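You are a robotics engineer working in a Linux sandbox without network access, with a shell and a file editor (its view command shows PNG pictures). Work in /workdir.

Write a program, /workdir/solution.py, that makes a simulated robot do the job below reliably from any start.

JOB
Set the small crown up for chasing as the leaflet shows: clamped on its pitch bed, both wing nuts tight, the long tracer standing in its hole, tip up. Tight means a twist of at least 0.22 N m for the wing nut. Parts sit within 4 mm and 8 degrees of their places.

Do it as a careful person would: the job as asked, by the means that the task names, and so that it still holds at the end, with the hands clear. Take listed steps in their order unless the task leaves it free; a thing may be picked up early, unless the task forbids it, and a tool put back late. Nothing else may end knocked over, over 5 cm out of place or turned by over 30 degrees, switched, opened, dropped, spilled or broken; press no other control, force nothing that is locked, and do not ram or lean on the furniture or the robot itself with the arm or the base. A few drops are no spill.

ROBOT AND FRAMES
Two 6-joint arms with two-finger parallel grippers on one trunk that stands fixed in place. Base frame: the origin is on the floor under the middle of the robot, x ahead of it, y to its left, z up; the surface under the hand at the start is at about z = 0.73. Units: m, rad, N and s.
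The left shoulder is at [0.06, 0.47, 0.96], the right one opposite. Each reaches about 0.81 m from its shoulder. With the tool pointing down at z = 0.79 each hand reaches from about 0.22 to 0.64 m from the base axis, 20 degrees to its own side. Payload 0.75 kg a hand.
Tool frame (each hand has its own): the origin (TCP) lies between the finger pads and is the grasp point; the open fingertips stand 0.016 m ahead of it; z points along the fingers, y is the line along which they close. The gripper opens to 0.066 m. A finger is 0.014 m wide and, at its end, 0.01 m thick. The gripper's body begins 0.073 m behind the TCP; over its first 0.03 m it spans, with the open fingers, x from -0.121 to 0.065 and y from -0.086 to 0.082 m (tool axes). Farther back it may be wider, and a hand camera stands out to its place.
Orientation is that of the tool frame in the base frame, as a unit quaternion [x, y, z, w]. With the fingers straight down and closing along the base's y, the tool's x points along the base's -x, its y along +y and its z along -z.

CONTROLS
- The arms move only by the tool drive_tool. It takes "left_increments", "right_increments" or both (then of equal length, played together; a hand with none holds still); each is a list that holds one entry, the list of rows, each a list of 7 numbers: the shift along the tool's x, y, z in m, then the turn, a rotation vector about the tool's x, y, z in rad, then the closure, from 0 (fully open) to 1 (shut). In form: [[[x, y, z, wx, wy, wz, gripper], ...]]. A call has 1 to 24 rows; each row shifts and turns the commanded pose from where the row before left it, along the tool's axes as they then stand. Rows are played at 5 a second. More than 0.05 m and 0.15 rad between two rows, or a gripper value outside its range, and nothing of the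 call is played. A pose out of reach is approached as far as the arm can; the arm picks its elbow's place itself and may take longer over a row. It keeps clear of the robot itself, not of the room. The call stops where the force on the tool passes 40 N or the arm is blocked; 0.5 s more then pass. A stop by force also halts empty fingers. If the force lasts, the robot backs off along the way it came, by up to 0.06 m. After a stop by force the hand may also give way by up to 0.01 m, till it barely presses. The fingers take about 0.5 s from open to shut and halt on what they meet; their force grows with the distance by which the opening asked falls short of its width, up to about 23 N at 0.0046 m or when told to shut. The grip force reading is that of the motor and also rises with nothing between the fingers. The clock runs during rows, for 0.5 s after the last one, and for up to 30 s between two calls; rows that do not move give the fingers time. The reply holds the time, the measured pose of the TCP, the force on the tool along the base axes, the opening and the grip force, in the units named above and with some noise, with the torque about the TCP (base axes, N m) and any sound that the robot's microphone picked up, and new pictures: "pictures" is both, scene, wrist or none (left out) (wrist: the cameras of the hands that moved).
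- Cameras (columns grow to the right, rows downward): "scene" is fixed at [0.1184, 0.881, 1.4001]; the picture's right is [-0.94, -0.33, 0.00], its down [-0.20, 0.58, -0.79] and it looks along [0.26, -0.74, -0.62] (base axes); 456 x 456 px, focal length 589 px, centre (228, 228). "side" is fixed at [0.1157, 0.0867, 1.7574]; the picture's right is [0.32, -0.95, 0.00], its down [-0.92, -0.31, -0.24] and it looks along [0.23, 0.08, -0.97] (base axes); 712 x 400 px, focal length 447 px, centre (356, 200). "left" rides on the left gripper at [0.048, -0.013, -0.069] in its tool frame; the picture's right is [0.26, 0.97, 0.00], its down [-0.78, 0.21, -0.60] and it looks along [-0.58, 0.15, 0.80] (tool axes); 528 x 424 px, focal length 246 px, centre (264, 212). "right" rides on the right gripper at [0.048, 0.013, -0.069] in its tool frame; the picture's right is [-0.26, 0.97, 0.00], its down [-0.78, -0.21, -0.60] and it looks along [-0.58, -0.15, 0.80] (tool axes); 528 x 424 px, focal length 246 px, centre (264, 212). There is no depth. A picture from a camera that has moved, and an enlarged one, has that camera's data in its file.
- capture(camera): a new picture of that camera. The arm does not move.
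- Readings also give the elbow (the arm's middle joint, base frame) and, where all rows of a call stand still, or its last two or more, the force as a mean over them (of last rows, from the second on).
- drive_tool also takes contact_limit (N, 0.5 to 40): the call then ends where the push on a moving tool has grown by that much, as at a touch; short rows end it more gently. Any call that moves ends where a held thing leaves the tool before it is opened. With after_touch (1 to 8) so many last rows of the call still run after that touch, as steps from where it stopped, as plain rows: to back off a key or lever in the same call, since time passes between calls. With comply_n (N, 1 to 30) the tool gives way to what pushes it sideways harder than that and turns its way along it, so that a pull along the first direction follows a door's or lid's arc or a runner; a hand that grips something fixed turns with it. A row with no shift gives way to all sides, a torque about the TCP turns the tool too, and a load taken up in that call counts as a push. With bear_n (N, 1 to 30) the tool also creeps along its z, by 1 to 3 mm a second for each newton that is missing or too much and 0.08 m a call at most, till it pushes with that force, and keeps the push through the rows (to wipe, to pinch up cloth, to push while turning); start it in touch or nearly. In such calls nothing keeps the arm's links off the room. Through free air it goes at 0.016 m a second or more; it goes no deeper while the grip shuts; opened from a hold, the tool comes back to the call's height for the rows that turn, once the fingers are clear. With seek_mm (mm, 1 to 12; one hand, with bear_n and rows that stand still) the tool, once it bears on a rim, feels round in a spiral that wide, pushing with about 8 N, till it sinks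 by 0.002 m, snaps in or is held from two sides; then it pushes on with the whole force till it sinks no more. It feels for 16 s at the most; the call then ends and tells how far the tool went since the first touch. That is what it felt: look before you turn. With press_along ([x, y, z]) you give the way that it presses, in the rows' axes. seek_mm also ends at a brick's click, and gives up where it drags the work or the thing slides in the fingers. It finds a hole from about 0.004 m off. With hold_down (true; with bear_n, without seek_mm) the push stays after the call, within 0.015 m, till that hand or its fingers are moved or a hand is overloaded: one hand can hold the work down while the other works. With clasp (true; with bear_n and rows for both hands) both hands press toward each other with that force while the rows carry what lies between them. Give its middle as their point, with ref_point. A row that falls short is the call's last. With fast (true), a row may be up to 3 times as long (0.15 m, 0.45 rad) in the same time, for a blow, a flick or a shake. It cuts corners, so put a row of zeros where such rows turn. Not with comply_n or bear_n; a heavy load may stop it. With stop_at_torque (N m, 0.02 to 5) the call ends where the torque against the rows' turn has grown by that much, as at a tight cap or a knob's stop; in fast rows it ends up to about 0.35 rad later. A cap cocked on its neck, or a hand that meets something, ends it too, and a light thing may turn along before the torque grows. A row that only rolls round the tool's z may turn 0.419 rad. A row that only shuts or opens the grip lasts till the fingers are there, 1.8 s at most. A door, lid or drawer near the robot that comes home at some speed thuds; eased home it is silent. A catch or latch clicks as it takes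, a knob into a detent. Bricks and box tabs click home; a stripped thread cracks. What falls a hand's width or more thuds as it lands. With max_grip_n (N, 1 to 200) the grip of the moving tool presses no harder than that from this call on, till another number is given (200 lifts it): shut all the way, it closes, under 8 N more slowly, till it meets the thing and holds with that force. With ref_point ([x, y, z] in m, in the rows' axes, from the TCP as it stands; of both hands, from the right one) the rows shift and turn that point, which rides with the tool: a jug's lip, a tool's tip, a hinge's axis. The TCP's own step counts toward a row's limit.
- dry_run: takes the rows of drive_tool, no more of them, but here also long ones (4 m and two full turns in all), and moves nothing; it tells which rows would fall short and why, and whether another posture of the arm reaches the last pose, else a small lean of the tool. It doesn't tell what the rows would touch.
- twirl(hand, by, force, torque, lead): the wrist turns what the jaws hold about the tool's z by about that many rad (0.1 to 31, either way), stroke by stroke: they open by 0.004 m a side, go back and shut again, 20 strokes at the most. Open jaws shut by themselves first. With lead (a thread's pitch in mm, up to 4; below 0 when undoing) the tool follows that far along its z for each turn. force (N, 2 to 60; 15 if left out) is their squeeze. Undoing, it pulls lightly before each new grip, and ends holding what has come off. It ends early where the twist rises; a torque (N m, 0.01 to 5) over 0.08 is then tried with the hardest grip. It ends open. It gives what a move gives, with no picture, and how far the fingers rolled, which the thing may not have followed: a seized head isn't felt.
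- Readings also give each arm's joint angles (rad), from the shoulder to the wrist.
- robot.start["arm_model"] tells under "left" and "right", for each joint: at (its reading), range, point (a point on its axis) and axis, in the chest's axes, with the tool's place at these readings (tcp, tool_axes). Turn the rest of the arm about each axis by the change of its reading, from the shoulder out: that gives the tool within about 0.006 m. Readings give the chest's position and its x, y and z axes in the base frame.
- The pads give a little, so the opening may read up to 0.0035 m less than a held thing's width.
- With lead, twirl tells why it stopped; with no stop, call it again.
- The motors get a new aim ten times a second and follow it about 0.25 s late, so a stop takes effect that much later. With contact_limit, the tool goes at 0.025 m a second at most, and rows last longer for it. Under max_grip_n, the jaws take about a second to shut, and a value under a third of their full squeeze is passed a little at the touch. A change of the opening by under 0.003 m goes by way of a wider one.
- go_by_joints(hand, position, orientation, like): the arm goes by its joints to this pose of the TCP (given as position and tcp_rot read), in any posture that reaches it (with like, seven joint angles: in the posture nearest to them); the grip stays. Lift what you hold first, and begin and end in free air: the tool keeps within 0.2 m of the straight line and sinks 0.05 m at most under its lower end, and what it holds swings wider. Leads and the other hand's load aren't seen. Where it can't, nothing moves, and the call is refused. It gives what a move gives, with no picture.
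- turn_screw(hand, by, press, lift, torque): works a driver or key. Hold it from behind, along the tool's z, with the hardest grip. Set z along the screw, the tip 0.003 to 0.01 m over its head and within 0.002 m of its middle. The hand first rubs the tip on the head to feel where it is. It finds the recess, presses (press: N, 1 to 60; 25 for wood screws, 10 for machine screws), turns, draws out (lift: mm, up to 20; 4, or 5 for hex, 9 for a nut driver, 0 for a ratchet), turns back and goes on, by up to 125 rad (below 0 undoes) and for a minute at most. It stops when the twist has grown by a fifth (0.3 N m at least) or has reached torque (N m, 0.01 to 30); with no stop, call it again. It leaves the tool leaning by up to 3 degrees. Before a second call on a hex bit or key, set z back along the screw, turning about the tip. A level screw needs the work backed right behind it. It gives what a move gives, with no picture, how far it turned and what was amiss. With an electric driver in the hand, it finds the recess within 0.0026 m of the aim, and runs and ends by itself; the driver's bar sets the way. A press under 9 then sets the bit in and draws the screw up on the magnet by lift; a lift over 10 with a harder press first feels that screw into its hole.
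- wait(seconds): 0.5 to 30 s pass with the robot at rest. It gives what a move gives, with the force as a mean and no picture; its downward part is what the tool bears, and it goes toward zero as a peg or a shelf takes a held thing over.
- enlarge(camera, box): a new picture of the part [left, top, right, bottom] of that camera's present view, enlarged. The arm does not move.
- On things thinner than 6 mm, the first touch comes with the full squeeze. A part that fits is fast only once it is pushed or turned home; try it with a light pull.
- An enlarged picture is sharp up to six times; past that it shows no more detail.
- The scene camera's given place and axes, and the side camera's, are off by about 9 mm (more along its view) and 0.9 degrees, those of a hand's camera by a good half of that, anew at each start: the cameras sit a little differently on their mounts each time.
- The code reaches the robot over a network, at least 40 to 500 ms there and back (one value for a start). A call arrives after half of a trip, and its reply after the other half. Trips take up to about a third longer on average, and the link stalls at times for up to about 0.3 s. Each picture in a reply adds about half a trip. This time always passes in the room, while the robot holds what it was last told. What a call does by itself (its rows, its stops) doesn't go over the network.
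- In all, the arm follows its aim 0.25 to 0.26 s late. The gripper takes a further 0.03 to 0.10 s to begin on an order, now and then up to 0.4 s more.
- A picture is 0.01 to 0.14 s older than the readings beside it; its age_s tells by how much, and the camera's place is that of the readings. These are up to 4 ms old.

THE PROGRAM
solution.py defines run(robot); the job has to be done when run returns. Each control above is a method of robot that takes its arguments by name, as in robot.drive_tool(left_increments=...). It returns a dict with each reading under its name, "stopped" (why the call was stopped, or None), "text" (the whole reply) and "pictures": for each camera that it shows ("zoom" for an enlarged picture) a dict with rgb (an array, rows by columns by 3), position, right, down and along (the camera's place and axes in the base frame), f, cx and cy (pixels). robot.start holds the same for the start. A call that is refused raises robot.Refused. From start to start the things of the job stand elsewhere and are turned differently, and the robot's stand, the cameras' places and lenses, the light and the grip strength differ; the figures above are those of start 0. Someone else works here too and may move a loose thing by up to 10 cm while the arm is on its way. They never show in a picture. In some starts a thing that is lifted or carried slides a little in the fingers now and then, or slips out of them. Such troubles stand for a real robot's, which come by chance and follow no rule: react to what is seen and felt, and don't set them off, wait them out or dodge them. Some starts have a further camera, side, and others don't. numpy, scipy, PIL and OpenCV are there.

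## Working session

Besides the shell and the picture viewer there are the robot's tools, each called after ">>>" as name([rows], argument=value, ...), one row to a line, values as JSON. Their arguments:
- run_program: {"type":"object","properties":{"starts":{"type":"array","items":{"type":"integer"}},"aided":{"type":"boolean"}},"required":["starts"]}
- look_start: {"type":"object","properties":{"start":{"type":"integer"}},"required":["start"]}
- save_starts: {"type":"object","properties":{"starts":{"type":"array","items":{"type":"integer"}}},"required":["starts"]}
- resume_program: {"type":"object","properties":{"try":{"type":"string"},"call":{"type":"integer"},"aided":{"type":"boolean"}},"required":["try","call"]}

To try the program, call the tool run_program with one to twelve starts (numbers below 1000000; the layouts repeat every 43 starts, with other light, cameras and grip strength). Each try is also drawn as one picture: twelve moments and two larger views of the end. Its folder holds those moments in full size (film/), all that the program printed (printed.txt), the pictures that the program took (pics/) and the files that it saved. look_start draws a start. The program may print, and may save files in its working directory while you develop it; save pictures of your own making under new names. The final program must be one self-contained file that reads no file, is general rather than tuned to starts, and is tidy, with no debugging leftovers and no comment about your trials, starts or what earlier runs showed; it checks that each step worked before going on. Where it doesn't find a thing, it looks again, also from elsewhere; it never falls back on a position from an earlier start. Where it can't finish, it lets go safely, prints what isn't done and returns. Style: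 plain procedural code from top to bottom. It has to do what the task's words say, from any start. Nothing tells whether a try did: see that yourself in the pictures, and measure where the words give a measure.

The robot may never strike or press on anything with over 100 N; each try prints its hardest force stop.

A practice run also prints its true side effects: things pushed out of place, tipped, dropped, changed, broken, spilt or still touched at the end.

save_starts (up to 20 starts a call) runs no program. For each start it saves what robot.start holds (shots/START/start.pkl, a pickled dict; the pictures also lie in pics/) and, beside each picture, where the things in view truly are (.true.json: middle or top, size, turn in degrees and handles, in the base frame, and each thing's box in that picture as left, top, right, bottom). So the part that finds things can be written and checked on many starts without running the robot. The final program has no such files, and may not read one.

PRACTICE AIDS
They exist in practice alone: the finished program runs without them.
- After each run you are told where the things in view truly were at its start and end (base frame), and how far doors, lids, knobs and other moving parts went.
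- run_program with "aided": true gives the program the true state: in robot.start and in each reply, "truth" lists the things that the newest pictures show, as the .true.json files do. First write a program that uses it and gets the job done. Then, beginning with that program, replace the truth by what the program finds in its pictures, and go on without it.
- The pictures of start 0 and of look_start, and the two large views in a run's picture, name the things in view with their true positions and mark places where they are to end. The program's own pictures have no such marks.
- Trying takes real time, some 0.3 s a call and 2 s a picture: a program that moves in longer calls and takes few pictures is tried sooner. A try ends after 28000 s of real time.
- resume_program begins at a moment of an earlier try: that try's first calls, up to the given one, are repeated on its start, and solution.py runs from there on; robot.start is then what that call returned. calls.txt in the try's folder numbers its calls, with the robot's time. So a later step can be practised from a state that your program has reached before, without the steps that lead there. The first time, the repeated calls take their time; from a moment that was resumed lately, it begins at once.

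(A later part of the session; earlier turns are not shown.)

```bash
cd /workdir && cat build.sh && wc -l src/*.py exp/*.py && cat src/a_geometry.py src/b_things.py src/c_fit.py
```

```text
#!/bin/bash
# usage: build.sh [main file]
cd /workdir; cat src/[a-y]_*.py ${@:-src/z_main.py} > solution.py
python3 -c "import ast;ast.parse(open('solution.py').read())" && wc -l solution.py
  147 src/a_geometry.py
   37 src/b_things.py
   96 src/c_fit.py
  142 src/d_arm.py
   76 src/e_room.py
  187 src/f_move.py
  194 src/g_look.py
   66 src/h_parts.py
  182 src/i_find.py
  111 src/j_plan.py
   77 src/k_handle.py
   61 exp/aid.py
   15 exp/e1.py
   74 exp/e10.py
   15 exp/e11.py
   15 exp/e12.py
   23 exp/e13.py
   29 exp/e14.py
   24 exp/e15.py
   26 exp/e16.py
   32 exp/e17.py
    7 exp/e2.py
    8 exp/e3.py
   14 exp/e4.py
   15 exp/e5.py
   12 exp/e6.py
   13 exp/e7.py
   19 exp/e8.py
   11 exp/e9.py
   39 exp/harness.py
 1767 total
"""Sets the small crown up for chasing: bed, crown, bar, two wing nuts, tracer.

All places are kept in the work frame: the origin lies on the board under the middle of the clamp's base, y points
from the square hole toward the studs and z points up. Shapes are written in mm, everything else in m and rad.
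"""
import cv2
import numpy as np
from scipy.spatial import ConvexHull
from scipy.spatial.transform import Rotation

MM = 0.001
DEG = np.pi / 180
HANDS = ('left', 'right')
SIDE = {'left': -1, 'right': 1}
OTHER = {'left': 'right', 'right': 'left'}


# ---------------------------------------------------------------- poses

def shift(x=0.0, y=0.0, z=0.0):
    pose = np.eye(4)
    pose[:3, 3] = x, y, z
    return pose


def spin(axis, angle):
    """The turn about x, y or z (axis 0, 1 or 2)."""
    pose = np.eye(4)
    i, j = (axis + 1) % 3, (axis + 2) % 3
    pose[i, i] = pose[j, j] = np.cos(angle)
    pose[j, i] = np.sin(angle)
    pose[i, j] = -pose[j, i]
    return pose


def to_pose(six):
    """The pose of a shift and a rotation vector."""
    pose = shift(*six[:3])
    pose[:3, :3] = cv2.Rodrigues(np.array(six[3:], float))[0]
    return pose


def to_six(pose):
    return np.r_[pose[:3, 3], Rotation.from_matrix(pose[:3, :3]).as_rotvec()]


def inv(pose):
    return np.linalg.inv(pose)


def norm(vectors):
    return np.linalg.norm(vectors, axis=-1)


def unit(vectors):
    return vectors / (norm(vectors)[..., None] + 1e-12)


def apply(pose, points):
    return np.asarray(points) @ pose[:3, :3].T + pose[:3, 3]


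def nudged(pose, six):
    """The pose shifted, and turned about its own origin, along the outer axes."""
    return shift(*pose[:3, 3]) @ to_pose(six) @ shift(*-pose[:3, 3]) @ pose


def between(start, end):
    """The nudge that leads from one pose to another."""
    return np.r_[end[:3, 3] - start[:3, 3], Rotation.from_matrix(end[:3, :3] @ start[:3, :3].T).as_rotvec()]


# ---------------------------------------------------------------- shapes

def solid(points, drawn=True):
    """The convex body round these points: its faces, and its edges with the normals of the two faces at each."""
    hull = ConvexHull(np.array(points, float) * MM)
    faces = hull.equations
    i, k = np.nonzero(hull.neighbors > np.arange(len(faces))[:, None])
    j = hull.neighbors[i, k]
    bend = (faces[i, :3] * faces[j, :3]).sum(1)
    ends = [hull.points[hull.simplices[i, (k + n) % 3]] for n in (1, 2)]
    edges = np.stack(ends + [faces[i, :3], faces[j, :3]], 1)
    keep = (bend < 0.99999) & drawn
    return dict(faces=np.unique(faces.round(7), axis=0), edges=edges[keep], sharp=bend[keep] < 0.8,
                corners=hull.points[hull.vertices])


def block(xs, ys, zs, drawn=True):
    return solid([(x, y, z) for x in xs for y in ys for z in zs], drawn)


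def circle(radius, z, x=0, y=0):
    angles = np.arange(24) * 15 * DEG
    return np.c_[x + 1.006 * radius * np.cos(angles), y + 1.006 * radius * np.sin(angles), np.full(24, z)]


def lathed(profile, x=0, y=0, drawn=True):
    return solid(np.vstack([circle(radius, z, x, y) for radius, z in profile]), drawn)


def rim(loop, normal=(0, 0, 1)):
    """The rim of a hole in a face."""
    loop = np.array(loop, float) * MM
    normals = np.tile(normal, (len(loop), 1))
    return dict(faces=None, edges=np.stack([loop, np.roll(loop, -1, 0), normals, normals], 1),
                sharp=np.ones(len(loop), bool), corners=loop)


def oblong(xs, ys, z):
    return [(xs[0], ys[0], z), (xs[1], ys[0], z), (xs[1], ys[1], z), (xs[0], ys[1], z)]


def behind(points, eye, shape, pose, margin=-0.0001):
    """Which of the points the shape hides from the eye."""
    points, eye = apply(inv(pose), points), apply(inv(pose), eye)
    hidden = np.zeros(len(points), bool)
    for part in shape:
        faces = part['faces']
        if faces is not None:
            at_point = points @ faces[:, :3].T + faces[:, 3] - margin
            at_eye = faces[:, :3] @ eye + faces[:, 3] - margin
            crossing = at_point / (at_point - at_eye + 1e-15)
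            enters = np.where(at_point > 0, np.where(at_eye < 0, crossing, 2), 0).max(1)
            leaves = np.where((at_point <= 0) & (at_eye > 0), crossing, 1).min(1)
            hidden |= enters < leaves
    return hidden


def outline(shape, pose, eye, spacing):
    """Points on the edges seen from the eye, about `spacing` rad apart, each with the way across the edge."""
    near = apply(inv(pose), eye)
    edges = np.concatenate([part['edges'] for part in shape])
    sharp = np.concatenate([part['sharp'] for part in shape])
    facing = ((near - edges[:, :1]) * edges[:, 2:]).sum(2) > 0
    edges = edges[(facing[:, 0] != facing[:, 1]) | (facing.all(1) & sharp)]
    along, sight = edges[:, 1] - edges[:, 0], near - edges[:, :2].mean(1)
    lengths = norm(np.cross(along, sight)) / (sight ** 2).sum(1) / spacing
    ends = np.r_[0, np.cumsum(lengths)]
    steps = np.arange(0.5, ends[-1], max(1, ends[-1] / 4000))
    i = np.searchsorted(ends, steps) - 1
    points = edges[i, 0] + along[i] * ((steps - ends[i]) / lengths[i])[:, None]
    across = unit(np.cross(along[i], near - points))
    across *= np.where((across * (edges[i, 2] + edges[i, 3])).sum(1) < 0, -1, 1)[:, None]
    points, across = apply(pose, points), across @ pose[:3, :3].T
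    seen = ~behind(points, eye, shape, pose)
    return points[seen], across[seen]


# ---------------------------------------------------------------- the things of the job

STUDS = ((-68.0, 46.0), (68.0, 46.0))
BASE = [block((-85, 85), (-120, 120), (8.1, 31.6)),
        block((-87, 87), (-122, 122), (0, 8.1), drawn=False),
        rim(oblong((-30.6, 30.6), (-32.7, 82.8), 31.7)),
        rim(oblong((-7.4, 7.4), (-92.4, -77.6), 31.7))]
BASE += [lathed(profile, x, y) for x, y in STUDS for profile in (
    ((11.8, 31.6), (11.8, 36.4)), ((7.8, 36.4), (7.8, 103.1)), ((3.95, 103.1), (3.95, 122.3), (2.95, 123.8)))]
BED = [block((-27.8, 27.8), (-54.8, 54.8), (0.3, 29.7))]
CROWN = [lathed(profile) for profile in (
    ((1, -47), (9, -43), (10.5, -41), (12.5, -37), (13, -35)),
    ((13, -35), (18.5, -30), (21, -22), (20.5, -14), (19, -10)),
    ((19, -10), (21.5, -7), (20, -3)),
    ((20, -3), (24.5, 2), (28.7, 13), (29, 25), (28.5, 36), (27.5, 41), (24, 47)))]
BAR = [block((-82.5, 82.5), (-12, 12), (0, 11.7)), block((-25, 25), (-10, 10), (-3, 0), drawn=False),
       rim(circle(4.5, 11.8, -68.3)), rim(circle(4.5, 11.8, 68.3))]
WING = ((8.5, 3), (18.1, 8.1), (19.1, 10.1), (20.4, 18.4), (19.4, 20.9), (16.7, 21.9), (13, 21.9), (11, 20.6), (7, 12))
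NUT = [lathed(((9.35, 0), (7.4, 12.1))), rim(circle(4.35, 12.2))]
NUT += [solid([(side * r, y, z) for r, z in WING for y in (-1.9, 1.9)]) for side in (-1, 1)]
TRACER = [block((-4.9, 4.9), (-4.9, 4.9), (-47.3, 26)),
          solid(oblong((-4.9, 4.9), (-4.9, 4.9), 26) + oblong((-0.4, 0.4), (-4.6, 4.6), 47.7))]
BOARD_X, BOARD_Y, TABLE_Z = (-150, 220), (-370, 370), -15
STANDS = [block((x - 5, x + 5), (-210, -170), (0, 12)) for x in (-25, 65)]
STANDS += [block((x - 4, x + 4), (-307, -263), (0, 18)) for x in (107, 152)]
STANDS += [block((-75, -5), (y - 5, y + 5), (0, 20)) for y in (228.5, 279)]

FINGER = [[(x, y, z) for z, xs, ys in sections for x in xs for y in ys] for sections in (
    ((16, (-1.3, 8.7), (0, 1.4)), (-28, (-19, 16), (3, 21))),
    ((-28, (-19, 16), (3, 22)), (-58, (-31, 26), (4, 27))))]
FINGERS = [[solid(np.array(piece) * (1, side, 1)) for piece in FINGER] for side in (-1, 1)]


def fingers_at(pose, gap):
    return [(shape, pose @ shift(y=side * gap / 2)) for side, shape in zip((-1, 1), FINGERS)]


# ---------------------------------------------------------------- fitting shapes to pictures

def project(view, points):
    local = apply(inv(view['camera']), points)
    depth = np.maximum(local[..., 2:], 0.001)
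    return local[..., :2] / depth * view['f'] + view['centre']


def sample(image, pixels):
    pixels = pixels.astype(np.float32)
    return cv2.remap(image, pixels[..., 0], pixels[..., 1], cv2.INTER_LINEAR, borderMode=cv2.BORDER_REPLICATE)


def make_view(picture, camera):
    """A picture made ready for fitting: its brightness and two colour differences, and the camera's pose."""
    rgb = cv2.GaussianBlur(picture['rgb'].astype(np.float32), (0, 0), 0.7)
    mix = np.float32([[0.33, 0.33, 0.33], [1.2, -1.2, 0], [0.6, 0.6, -1.2]])
    return dict(rgb=rgb, tones=rgb @ mix.T, f=picture['f'], camera=camera, hiding=[],
                centre=np.array([picture['cx'], picture['cy']]) - 0.5)


def in_sight(view, points, border=2):
    """Which of the points lie in the picture with nothing known in front of them."""
    pixels = project(view, points)
    seen = ((pixels > border) & (pixels < np.array(view['rgb'].shape[1::-1]) - border - 1)).all(1)
    for shape, pose in view['hiding']:
        seen[seen] = ~behind(points[seen], view['camera'][:3, 3], shape, pose, 0.0006)
    return seen


def edge_points(view, shape, pose, spacing=4):
    """The shape's visible edge points, their pixels, their normals there, and how a nudge moves them along these."""
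    camera = view['camera']
    points, across = outline(shape, pose, camera[:3, 3], spacing / view['f'])
    seen = in_sight(view, points)
    points, across = points[seen], across[seen]
    flat = across @ camera[:3, :2]
    scale = view['f'] / ((points - camera[:3, 3]) @ camera[:3, 2]) / norm(flat)
    slopes = np.c_[across, np.cross(points - pose[:3, 3], across)] * scale[:, None]
    return project(view, points), unit(flat), slopes


def edge_peaks(view, pixels, normals, reach):
    """The places and strengths of the picture's edges within reach (px) across each edge point."""
    steps = np.arange(-reach - 1, reach + 1.1, 0.5)
    profile = sample(view['tones'], pixels[:, None] + normals[:, None] * steps[:, None])
    change = norm(profile[:, 2:] - profile[:, :-2])
    before, here, after = change[:, :-2], change[:, 1:-1], change[:, 2:]
    peak = (here >= before) & (here > after)
    places = steps[2:-2] + peak * 0.25 * (before - after) / np.minimum(before - 2 * here + after, -1e-6)
    return places, peak * here ** 2 / (here ** 2 + 8 ** 2)


def fit(view, shape, pose, spread, reaches):
    """Moves the shape, within the covariance `spread`, onto the edges in the view.

    Returns its pose, the share of its visible edges that were found (overall, and in the worst direction), and what
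    the picture tells of the pose (information).
    """
    prior, total = np.linalg.inv(spread), np.zeros(6)
    for reach in reaches:
        pixels, normals, slopes = edge_points(view, shape, pose)
        if len(pixels) < 12:
            return pose, (0.0, 0.0), np.zeros((6, 6))
        places, strengths = edge_peaks(view, pixels, normals, reach)
        step = np.zeros(6)
        for width in np.geomspace(reach / 2, max(reach / 6, 0.6), 7):
            weights = strengths * np.exp(-0.5 * ((places - (slopes @ step)[:, None]) / width) ** 2)
            support = weights.sum(1)
            offsets = (weights * places).sum(1) / (support + 1e-9)
            support = support / (support + 0.15)
            weighted = slopes.T * support / (8 * width ** 2)
            step = np.linalg.solve(weighted @ slopes + prior, weighted @ offsets - prior @ total)
        pose, total = nudged(pose, step), total + step
    shares = np.linalg.solve(normals.T @ normals + 0.5 * np.eye(2), normals.T * support @ normals)
    return pose, (support.mean(), np.linalg.eigvals(shares).real.min()), weighted @ slopes


def best_slide(view, shape, pose, reach):
    """The slide of the shape's outline over the picture, up to `reach` px, that meets most edges, and its score."""
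    if 'edges' not in view:
        dx, dy = (cv2.Sobel(view['tones'], -1, *order) / 8 for order in ((1, 0), (0, 1)))
        change = np.stack([norm(dx * np.cos(a) + dy * np.sin(a)) for a in np.arange(8) * np.pi / 8])
        aligned = (change / (change.max(0) + 1e-6)) ** 4 * change ** 2 / (change ** 2 + 8 ** 2)
        view['edges'] = np.pad([cv2.GaussianBlur(layer, (0, 0), 1.0) for layer in aligned],
                               ((0, 0), (80, 80), (80, 80)), constant_values=0.1)
    pixels, normals, _ = edge_points(view, shape, pose)
    if len(pixels) < 8:
        return np.zeros(2), 0.0
    layers = np.round(np.arctan2(normals[:, 1], normals[:, 0]) / np.pi * 8).astype(int) % 8
    votes = sum(view['edges'][layer, v - reach:v + reach + 1, u - reach:u + reach + 1]
                for layer, (u, v) in zip(layers, np.round(pixels).astype(int) + 80)) / len(pixels)
    v, u = np.unravel_index(votes.argmax(), votes.shape)
    return np.array([u - reach, v - reach]), votes.max()
```

```bash
cd /workdir && cat src/d_arm.py src/e_room.py src/f_move.py
```

```text
# ---------------------------------------------------------------- the arms: kinematics and calibration

UPPER, CRANK, FOREARM, WRIST = 0.3, 0.06, 0.3, 0.2
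LOWEST = np.array([-2.9, -1.7, 0.45, -2.85, 0.25, -2.92])
HIGHEST = np.array([2.9, 1.17, 2.95, 2.85, 2.1, 2.92])
DOWN = np.diag([-1.0, 1, -1, 1])
# How far off may be: the six joints' zeros, the hand's camera on its mount, and the arm's foot in the work frame.
DOUBT = np.r_[0.06, 0.01, 0.01, 0.05, 0.04, 0.04, [0.006] * 3, [0.009] * 3, 0.03, 0.03, 0.006, 0.001, 0.001]
WOBBLE = np.diag([0.0004] * 3 + [0.0015] * 3) ** 2

ARMS = {}
NOW = {}


def links(hand, angles):
    """The frames of the six joints and of the tool, from the shoulder."""
    side = SIDE[hand]
    frames = [spin(2, side * angles[0])]
    for step in (spin(1, angles[1]), shift(CRANK, 0, UPPER) @ spin(1, angles[2]),
                 shift(z=FOREARM) @ spin(2, side * angles[3]), spin(1, angles[4]), spin(2, side * angles[5]),
                 shift(z=WRIST)):
        frames.append(frames[-1] @ step)
    return frames


def solve_angles(hand, poses):
    """The joint angles that bring the tool to poses given from the shoulder; the arm is straight where too far."""
    wrist = poses[..., :3, 3] - WRIST * poses[..., :3, 2]
    upper, crank = np.hypot(UPPER, CRANK), np.arctan2(CRANK, UPPER)
    bend = np.arccos(np.clip((norm(wrist) ** 2 - upper ** 2 - FOREARM ** 2) / (2 * upper * FOREARM), -1, 1))
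    heading = np.arctan2(wrist[..., 1], wrist[..., 0])
    lean = (np.arctan2(norm(wrist[..., :2]), wrist[..., 2])
            - np.arctan2(FOREARM * np.sin(bend), upper + FOREARM * np.cos(bend)))
    forearm = Rotation.from_euler('ZY', np.stack([heading, lean + bend], -1).reshape(-1, 2)).as_matrix()
    rest = forearm.reshape(poses[..., :3, :3].shape).swapaxes(-1, -2) @ poses[..., :3, :3]
    side = SIDE[hand]
    return np.stack([side * heading, lean - crank, bend + crank, side * np.arctan2(rest[..., 1, 2], rest[..., 0, 2]),
                     np.arccos(np.clip(rest[..., 2, 2], -1, 1)), side * np.arctan2(rest[..., 2, 1], -rest[..., 2, 0])],
                    -1)


def read_angles(hand):
    return np.array(NOW[hand + '_joint angles'])[[0, 1, 3, 4, 5, 6]]


def read_tool(hand):
    """The tool's pose as the motors tell it, from the shoulder."""
    pose = shift(*(NOW[hand + '_position'] - ARMS[hand]['shoulder']))
    pose[:3, :3] = Rotation.from_quat(NOW[hand + '_tcp_rot']).as_matrix()
    return pose


def read_camera(hand, picture):
    pose = shift(*(picture['position'] - ARMS[hand]['shoulder']))
    pose[:3, :3] = Rotation.from_matrix(np.array([picture[k] for k in ('right', 'down', 'along')]).T).as_matrix()
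    return pose


def foot(hand, errors):
    return nudged(ARMS[hand]['foot'], np.r_[errors[12:], 0])


def heading(hand, place):
    """The way from the arm's shoulder to a place, as an angle in the work frame."""
    x, y = np.asarray(place)[:2] - ARMS[hand]['foot'][:2, 3]
    return np.arctan2(y, x)


def true_tool(hand, angles):
    """Where the tool truly is, in the work frame, when the joints read these angles."""
    errors = ARMS[hand]['errors']
    return foot(hand, errors) @ links(hand, angles + errors[:6])[-1]


def tool(hand):
    angles = read_angles(hand)
    return true_tool(hand, angles) @ inv(links(hand, angles)[-1]) @ read_tool(hand)


def angles_for(hand, poses):
    """The joint readings at which the tool truly has these poses in the work frame."""
    errors = ARMS[hand]['errors']
    return solve_angles(hand, inv(foot(hand, errors)) @ poses) - errors[:6]


def in_range(angles):
    return ((angles > LOWEST) & (angles < HIGHEST)).all(-1)


def mount(hand):
    """The hand's camera in the tool's frame."""
    return ARMS[hand]['mount'] @ to_pose(ARMS[hand]['errors'][6:12])


def true_camera(hand, shot, errors):
    """The camera's true pose for a shot: the joint readings, and the camera as read in the tool's frame at them."""
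    angles, camera = shot
    return foot(hand, errors) @ links(hand, angles + errors[:6])[-1] @ camera @ to_pose(errors[6:12])


def camera_slopes(hand, shot):
    """The camera's pose, and how each of the arm's errors moves it, as a motion about the work frame's origin."""
    errors = ARMS[hand]['errors']
    camera = true_camera(hand, shot, errors)
    moves = [true_camera(hand, shot, errors + step) @ inv(camera) for step in np.eye(len(errors)) * 1e-6]
    return camera, np.array([[*move[:3, 3], move[2, 1], move[0, 2], move[1, 0]] for move in moves]).T / 1e-6


def learn_errors(hand):
    """Finds the arm's errors from all its sightings of the base."""
    arm = ARMS[hand]
    for turn in range(2):
        information, pull = np.diag(DOUBT ** -2), -arm['errors'] / DOUBT ** 2
        for shot, seen, weight in arm['sightings']:
            camera, slopes = camera_slopes(hand, shot)
            miss = to_six(seen @ inv(camera))
            if turn:
                weight = weight / (1 + (miss @ weight @ miss / 25) ** 2)
            information, pull = information + slopes.T @ weight @ slopes, pull + slopes.T @ weight @ miss
        arm['spread'] = np.linalg.inv(information)
        arm['errors'] = arm['errors'] + arm['spread'] @ pull


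def note_sighting(hand, shot, seen, information):
    weight = np.linalg.inv(np.linalg.inv(information + 1e-3 * np.eye(6)) + WOBBLE)
    sightings = ARMS[hand]['sightings']
    sightings.append((shot, seen, weight))
    del sightings[12:-12]
    learn_errors(hand)


def set_up_arms(start):
    NOW.update(start)
    for hand in HANDS:
        ARMS[hand] = arm = dict(shoulder=start['chest position'] + np.array([0.06, -0.47 * SIDE[hand], 0]),
                                errors=np.zeros(len(DOUBT)), spread=np.diag(DOUBT ** 2), sightings=[],
                                grip=0.0, held=None, trim=np.zeros(6), adrift=True)
        arm['foot'] = shift(*arm['shoulder'])
        arm['aim'] = read_tool(hand)
        arm['mount'] = inv(read_tool(hand)) @ read_camera(hand, start['pictures'][hand])


# ---------------------------------------------------------------- keeping clear

ROOM = [block(BOARD_X, BOARD_Y, (-60, 0)), block((-150, 700), (-900, 900), (-90, TABLE_Z)),
        block((-150, 700), (440, 900), (-90, 130)),
        solid([(x, y, z) for x, z in ((228, TABLE_Z), (360, 250), (450, TABLE_Z)) for y in (-300, 300)])]
ROOM += [lathed(((7.5, 103), (7.5, 123.8)), x, y) for x, y in STUDS]
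TRUNK = [solid([(x, y, z) for x, z in ((0, 600), (170, 600), (170, 865), (150, 930), (100, 960), (0, 960))
                for y in (-700, 700)])]
TRUNK += [block((0, 135), (y - 100, y + 100), (900, 1050)) for y in (-470, 470)]
THINGS = {}


def skin(corners, spacing):
    """Points all over the six-sided body with these eight corners (mm)."""
    corners = np.array(corners, float).reshape(2, 2, 2, 3)
    counts = [int(norm(np.diff(corners, axis=axis)).max() / spacing) + 2 for axis in range(3)]
    shares = [np.linspace((1, 0), (0, 1), count) for count in counts]
    points = np.einsum('ai,bj,ck,ijkd->abcd', *shares, corners)
    outer = np.ones(counts, bool)
    outer[1:-1, 1:-1, 1:-1] = False
    return points[outer] * MM


def box_skin(xs, ys, zs, spacing=14):
    return skin([(x, y, z) for x in xs for y in ys for z in zs], spacing)


FINGER_SKIN = np.vstack([skin(piece, 8) for piece in FINGER])
BODY_SKIN = np.vstack([box_skin((-25, 25), (-86, 86), (-105, -72), 11), box_skin((-35, 35), (-35, 35), (-235, -105), 24),
                       box_skin((25, 65), (-26, 26), (-92, -66), 11), box_skin((-121, -35), (-32, 32), (-150, -88))])


def hand_skin(gap):
    return np.vstack([BODY_SKIN, FINGER_SKIN + (0, gap / 2, 0), FINGER_SKIN * (1, -1, 1) - (0, gap / 2, 0)])


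def shape_skin(shape):
    """Points on a thing's outside: its corners, and more along its long edges."""
    points = [part['corners'][::1 + len(part['corners']) // 40] for part in shape if part['faces'] is not None]
    for edge in np.concatenate([part['edges'] for part in shape]):
        if norm(edge[1] - edge[0]) > 0.02:
            points.append(np.linspace(edge[0], edge[1], int(norm(edge[1] - edge[0]) / 0.008)))
    return np.vstack(points)


def obstacles(but=None):
    """The convex parts of all that stands about, each with its box in the work frame."""
    bodies = [(ROOM + BASE + STANDS, np.eye(4)), (TRUNK, ARMS['left']['foot'] @ shift(*-ARMS['left']['shoulder']))]
    bodies += [(thing['shape'], thing['pose']) for thing in THINGS.values()
               if thing is not but and thing['pose'] is not None]
    return [part for shape, pose in bodies for part in placed_parts(shape, pose)]


def placed_parts(shape, pose):
    corners = [(part['faces'], apply(pose, part['corners'])) for part in shape if part['faces'] is not None]
    return [(faces @ inv(pose), points.min(0), points.max(0)) for faces, points in corners]


def clearance(points, parts, enough=0.03):
    """How near the points come to the parts, up to `enough`."""
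    low, high, nearest = points.min(0) - enough, points.max(0) + enough, enough
    for faces, part_low, part_high in parts:
        if (part_low < high).all() and (part_high > low).all():
            near = points[((points > part_low - enough) & (points < part_high + enough)).all(1)]
            if len(near):
                nearest = min(nearest, (near @ faces[:, :3].T + faces[:, 3]).max(1).min())
    return nearest


def moving_skin(hand):
    """The hand as it is now, with what it holds."""
    held = ARMS[hand]['held']
    points = hand_skin(NOW[hand + '_finger_gap'])
    return points if held is None else np.vstack([points, apply(held['in_hand'], shape_skin(held['shape']))])


# ---------------------------------------------------------------- moving

ROBOT = {}


def call(control, **arguments):
    reply = getattr(ROBOT['robot'], control)(**arguments)
    NOW.update(reply)
    return reply


def grip_for(gap):
    return float(np.clip(1 - gap / 0.066, 0, 1))


def play(hand, aims, rest=0, **options):
    """Leads the commanded pose through the aims, a row each; tells whether the arm went all the way."""
    arm = ARMS[hand]
    aims = [arm['aim'], *aims]
    rows = [[*to_six(inv(start) @ end).tolist(), arm['grip']] for start, end in zip(aims, aims[1:])]
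    rows += [[0, 0, 0, 0, 0, 0, arm['grip']]] * rest
    for first in range(0, len(rows), 24):
        reply = call('drive_tool', **{hand + '_increments': [rows[first:first + 24]]}, **options)
        if reply['stopped'] or 'out of reach' in reply['text']:
            arm.update(aim=read_tool(hand), adrift=True)
            return False
    arm['aim'] = aims[-1]
    return True


def tie_aim(hand):
    """Makes the robot's commanded pose the same as the one noted here again, after a stop has left that in doubt."""
    arm = ARMS[hand]
    if arm['adrift']:
        try:
            call('go_by_joints', hand=hand, position=(arm['aim'][:3, 3] + arm['shoulder']).tolist(),
                 orientation=Rotation.from_matrix(arm['aim'][:3, :3]).as_quat().tolist(),
                 like=NOW[hand + '_joint angles'])
            arm['adrift'] = False
        except ROBOT['robot'].Refused:
            pass


def set_grip(hand, grip, **options):
    ARMS[hand]['grip'] = grip
    return play(hand, [], rest=1, **options)


def play_angles(hand, waypoints, stride=0.04, turn=0.14, **options):
    """Leads the commanded joint angles through the waypoints, in rows no longer than a stride and a turn."""
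    aims, start = [], solve_angles(hand, ARMS[hand]['aim'])
    for end in waypoints:
        count = 1
        while True:
            poses = [links(hand, angles)[-1] for angles in np.linspace(start, end, count + 1)]
            steps = np.array([between(a, b) for a, b in zip(poses, poses[1:])])
            excess = max(norm(steps[:, :3]).max() / stride, norm(steps[:, 3:]).max() / turn,
                         np.abs(end - start).max() / count / 0.2)
            if excess <= 1:
                break
            count = max(count + 1, int(count * excess))
        aims += poses[1:]
        start = end
    return play(hand, aims, **options)


def dead_band(hand, angles):
    """The middle and half width of the band by which each joint's command leads its reading, for sag and friction."""
    reach = norm((links(hand, angles)[5] @ shift(z=0.06))[:2, 3])
    middle = np.array([0, 9 - 38 * reach, 2, 0, -3.5, 0]) * MM + ARMS[hand]['trim']
    return middle, np.array([4, 30 * reach - 2, 7, 2.5, 2.5, 4]) * MM


def follow(hand, waypoints, learn=True, **options):
    """Takes the joints' readings through the waypoints, commanding as much beyond each as friction holds them back."""
    arm = ARMS[hand]
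    start = at = solve_angles(hand, read_tool(hand))
    lead, commands = solve_angles(hand, arm['aim']) - at, []
    for angles in waypoints:
        middle, half = dead_band(hand, angles)
        change = angles - at
        way = np.sign(change) * (np.abs(change) > 0.0008)
        edge = middle + way * half * np.where(np.abs(change) > 0.02, 1, 0.75)
        short = ((edge - lead) * way > 0) | (np.abs(change) > 0.02)
        lead, at = np.where(short, edge, lead), angles
        commands.append(np.maximum(angles + lead, LOWEST - 0.1))
    went = play_angles(hand, commands, **options)
    if went and learn:
        at = solve_angles(hand, read_tool(hand))
        moved = ((at - start) * way > 0.003) | (np.abs(change) > 0.02)
        arm['trim'] = np.clip(arm['trim'] + 0.4 * moved * (commands[-1] - at - middle - way * half), -0.05, 0.05)
    return went


def slide(hand, goal, stride=0.012, **options):
    """Moves the tool along a straight line."""
    start = tool(hand)
    way = between(start, goal)
    count = int(max(norm(way[:3]) / stride, norm(way[3:]) / 0.1)) + 1
    poses = np.array([nudged(start, way * share) for share in np.arange(1, count + 1) / count])
    return follow(hand, angles_for(hand, poses), **options)


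def settle(hand, goal, within=0.001, tries=6, point=(0, 0, 0)):
    """Corrects the tool's pose till a point that rides with it is within so much of its place; returns the miss."""
    for attempt in range(tries + 1):
        miss = apply(goal, point) - apply(tool(hand), point)
        turned = norm(between(tool(hand), goal)[3:])
        if attempt == tries or (norm(miss * (1, 1, 0.6)) < within and turned < 12 * within):
            return miss
        slide(hand, goal, rest=1)


def lower(hand, goal, point, guided=0.0):
    """Sinks to a pose in short steps, the wrist keeping a point over its place but for the last, guided stretch.

    It ends there, or where the tool no longer follows; returns how far above its place the point stays.
    """
    lag = 0.0
    for _ in range(30):
        now = tool(hand)
        at = apply(now, point)
        miss = apply(goal, point) - at
        if miss[2] > -0.0008 or lag > 0.005:
            break
        step = np.clip(-miss[2], 0.0015, 0.003)
        moves = np.cross(now[:3, :2].T, at - apply(now, (0, 0, -WRIST))).T
        swing = np.r_[0.85 * np.linalg.solve(moves[:2], miss[:2]), 0.6 * between(now, goal)[3:] @ now[:3, 2]]
        swing = np.clip(swing, -0.025, 0.025) * (-miss[2] > guided)
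        aim = ARMS[hand]['aim'] @ shift(z=-WRIST) @ to_pose([0, 0, 0, *swing]) @ shift(z=WRIST)
        down = (read_tool(hand) @ inv(now))[:3, 2] * -max(step + moves[2] @ swing[:2], step / 2)
        if not play(hand, [shift(*down) @ aim]):
            break
        sunk = at[2] - apply(tool(hand), point)[2]
        lag = lag + step - sunk if sunk < 0.4 * step else 0.0
    return (apply(tool(hand), point) - apply(goal, point))[2]


def roll(hand, angle, step=0.41, **options):
    """Turns the wrist alone, till its joint is commanded to this angle about the tool's z."""
    aim = ARMS[hand]['aim']
    by = angle - SIDE[hand] * solve_angles(hand, aim)[5]
    count = int(abs(by) / step) + 1
    return play(hand, [aim @ spin(2, by * (k + 1) / count) for k in range(count)], **options)


def route(hand, goal):
    """Joint waypoints to the goal angles that keep the hand and its load clear, rising no more than needed."""
    start, points, parts = read_angles(hand), moving_skin(hand), obstacles()

    def room(angles):
        return clearance(apply(true_tool(hand, angles), points), parts)

    def free(begin, end, least):
        count = int(np.abs(end - begin) @ (0.6, 0.6, 0.5, 0.25, 0.25, 0.13) / 0.015) + 3
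        return all(room(angles) > least for angles in np.linspace(begin, end, count)[1:-1])

    rise = np.array([0, -1, 0, 0, 0, 0])
    at_start, at_goal = min(room(start), 0.018) - 0.003, min(room(goal), 0.018) - 0.003
    if free(start, goal, min(at_start, at_goal, 0.015) if np.abs(goal - start).max() < 0.3 else 0.018):
        return [goal]
    for height in (0.05, 0.1, 0.16, 0.24, 0.33, 0.45, 0.6):
        for up, down in ((height, 0), (0, height), (height, height / 3), (height / 3, height), (height, height)):
            first, second = start + up * rise, goal + down * rise
            if free(first, second, 0.02) and free(start, first, at_start) and free(second, goal, at_goal):
                return [first] * (up > 0) + [second] * (down > 0) + [goal]
    return None


def travel(hand, goal, **options):
    """Takes the tool to a pose by a clear way; tells whether it got there."""
    angles = angles_for(hand, goal)
    waypoints = route(hand, angles) if in_range(angles) else None
    if waypoints is None:
        return False
    tie_aim(hand)
    stride = 0.04 if ARMS[hand]['held'] is None else 0.025
    return follow(hand, waypoints, stride=stride, rest=1, **options)


def park(hand):
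    """Puts the arm up and out of the way, on its own side."""
    angles = np.array([0.15, -0.35, 1.95, 0, 1.45, 0.15])
    if np.abs(read_angles(hand) - angles)[:3].max() > 0.1:
        travel(hand, true_tool(hand, angles))
```

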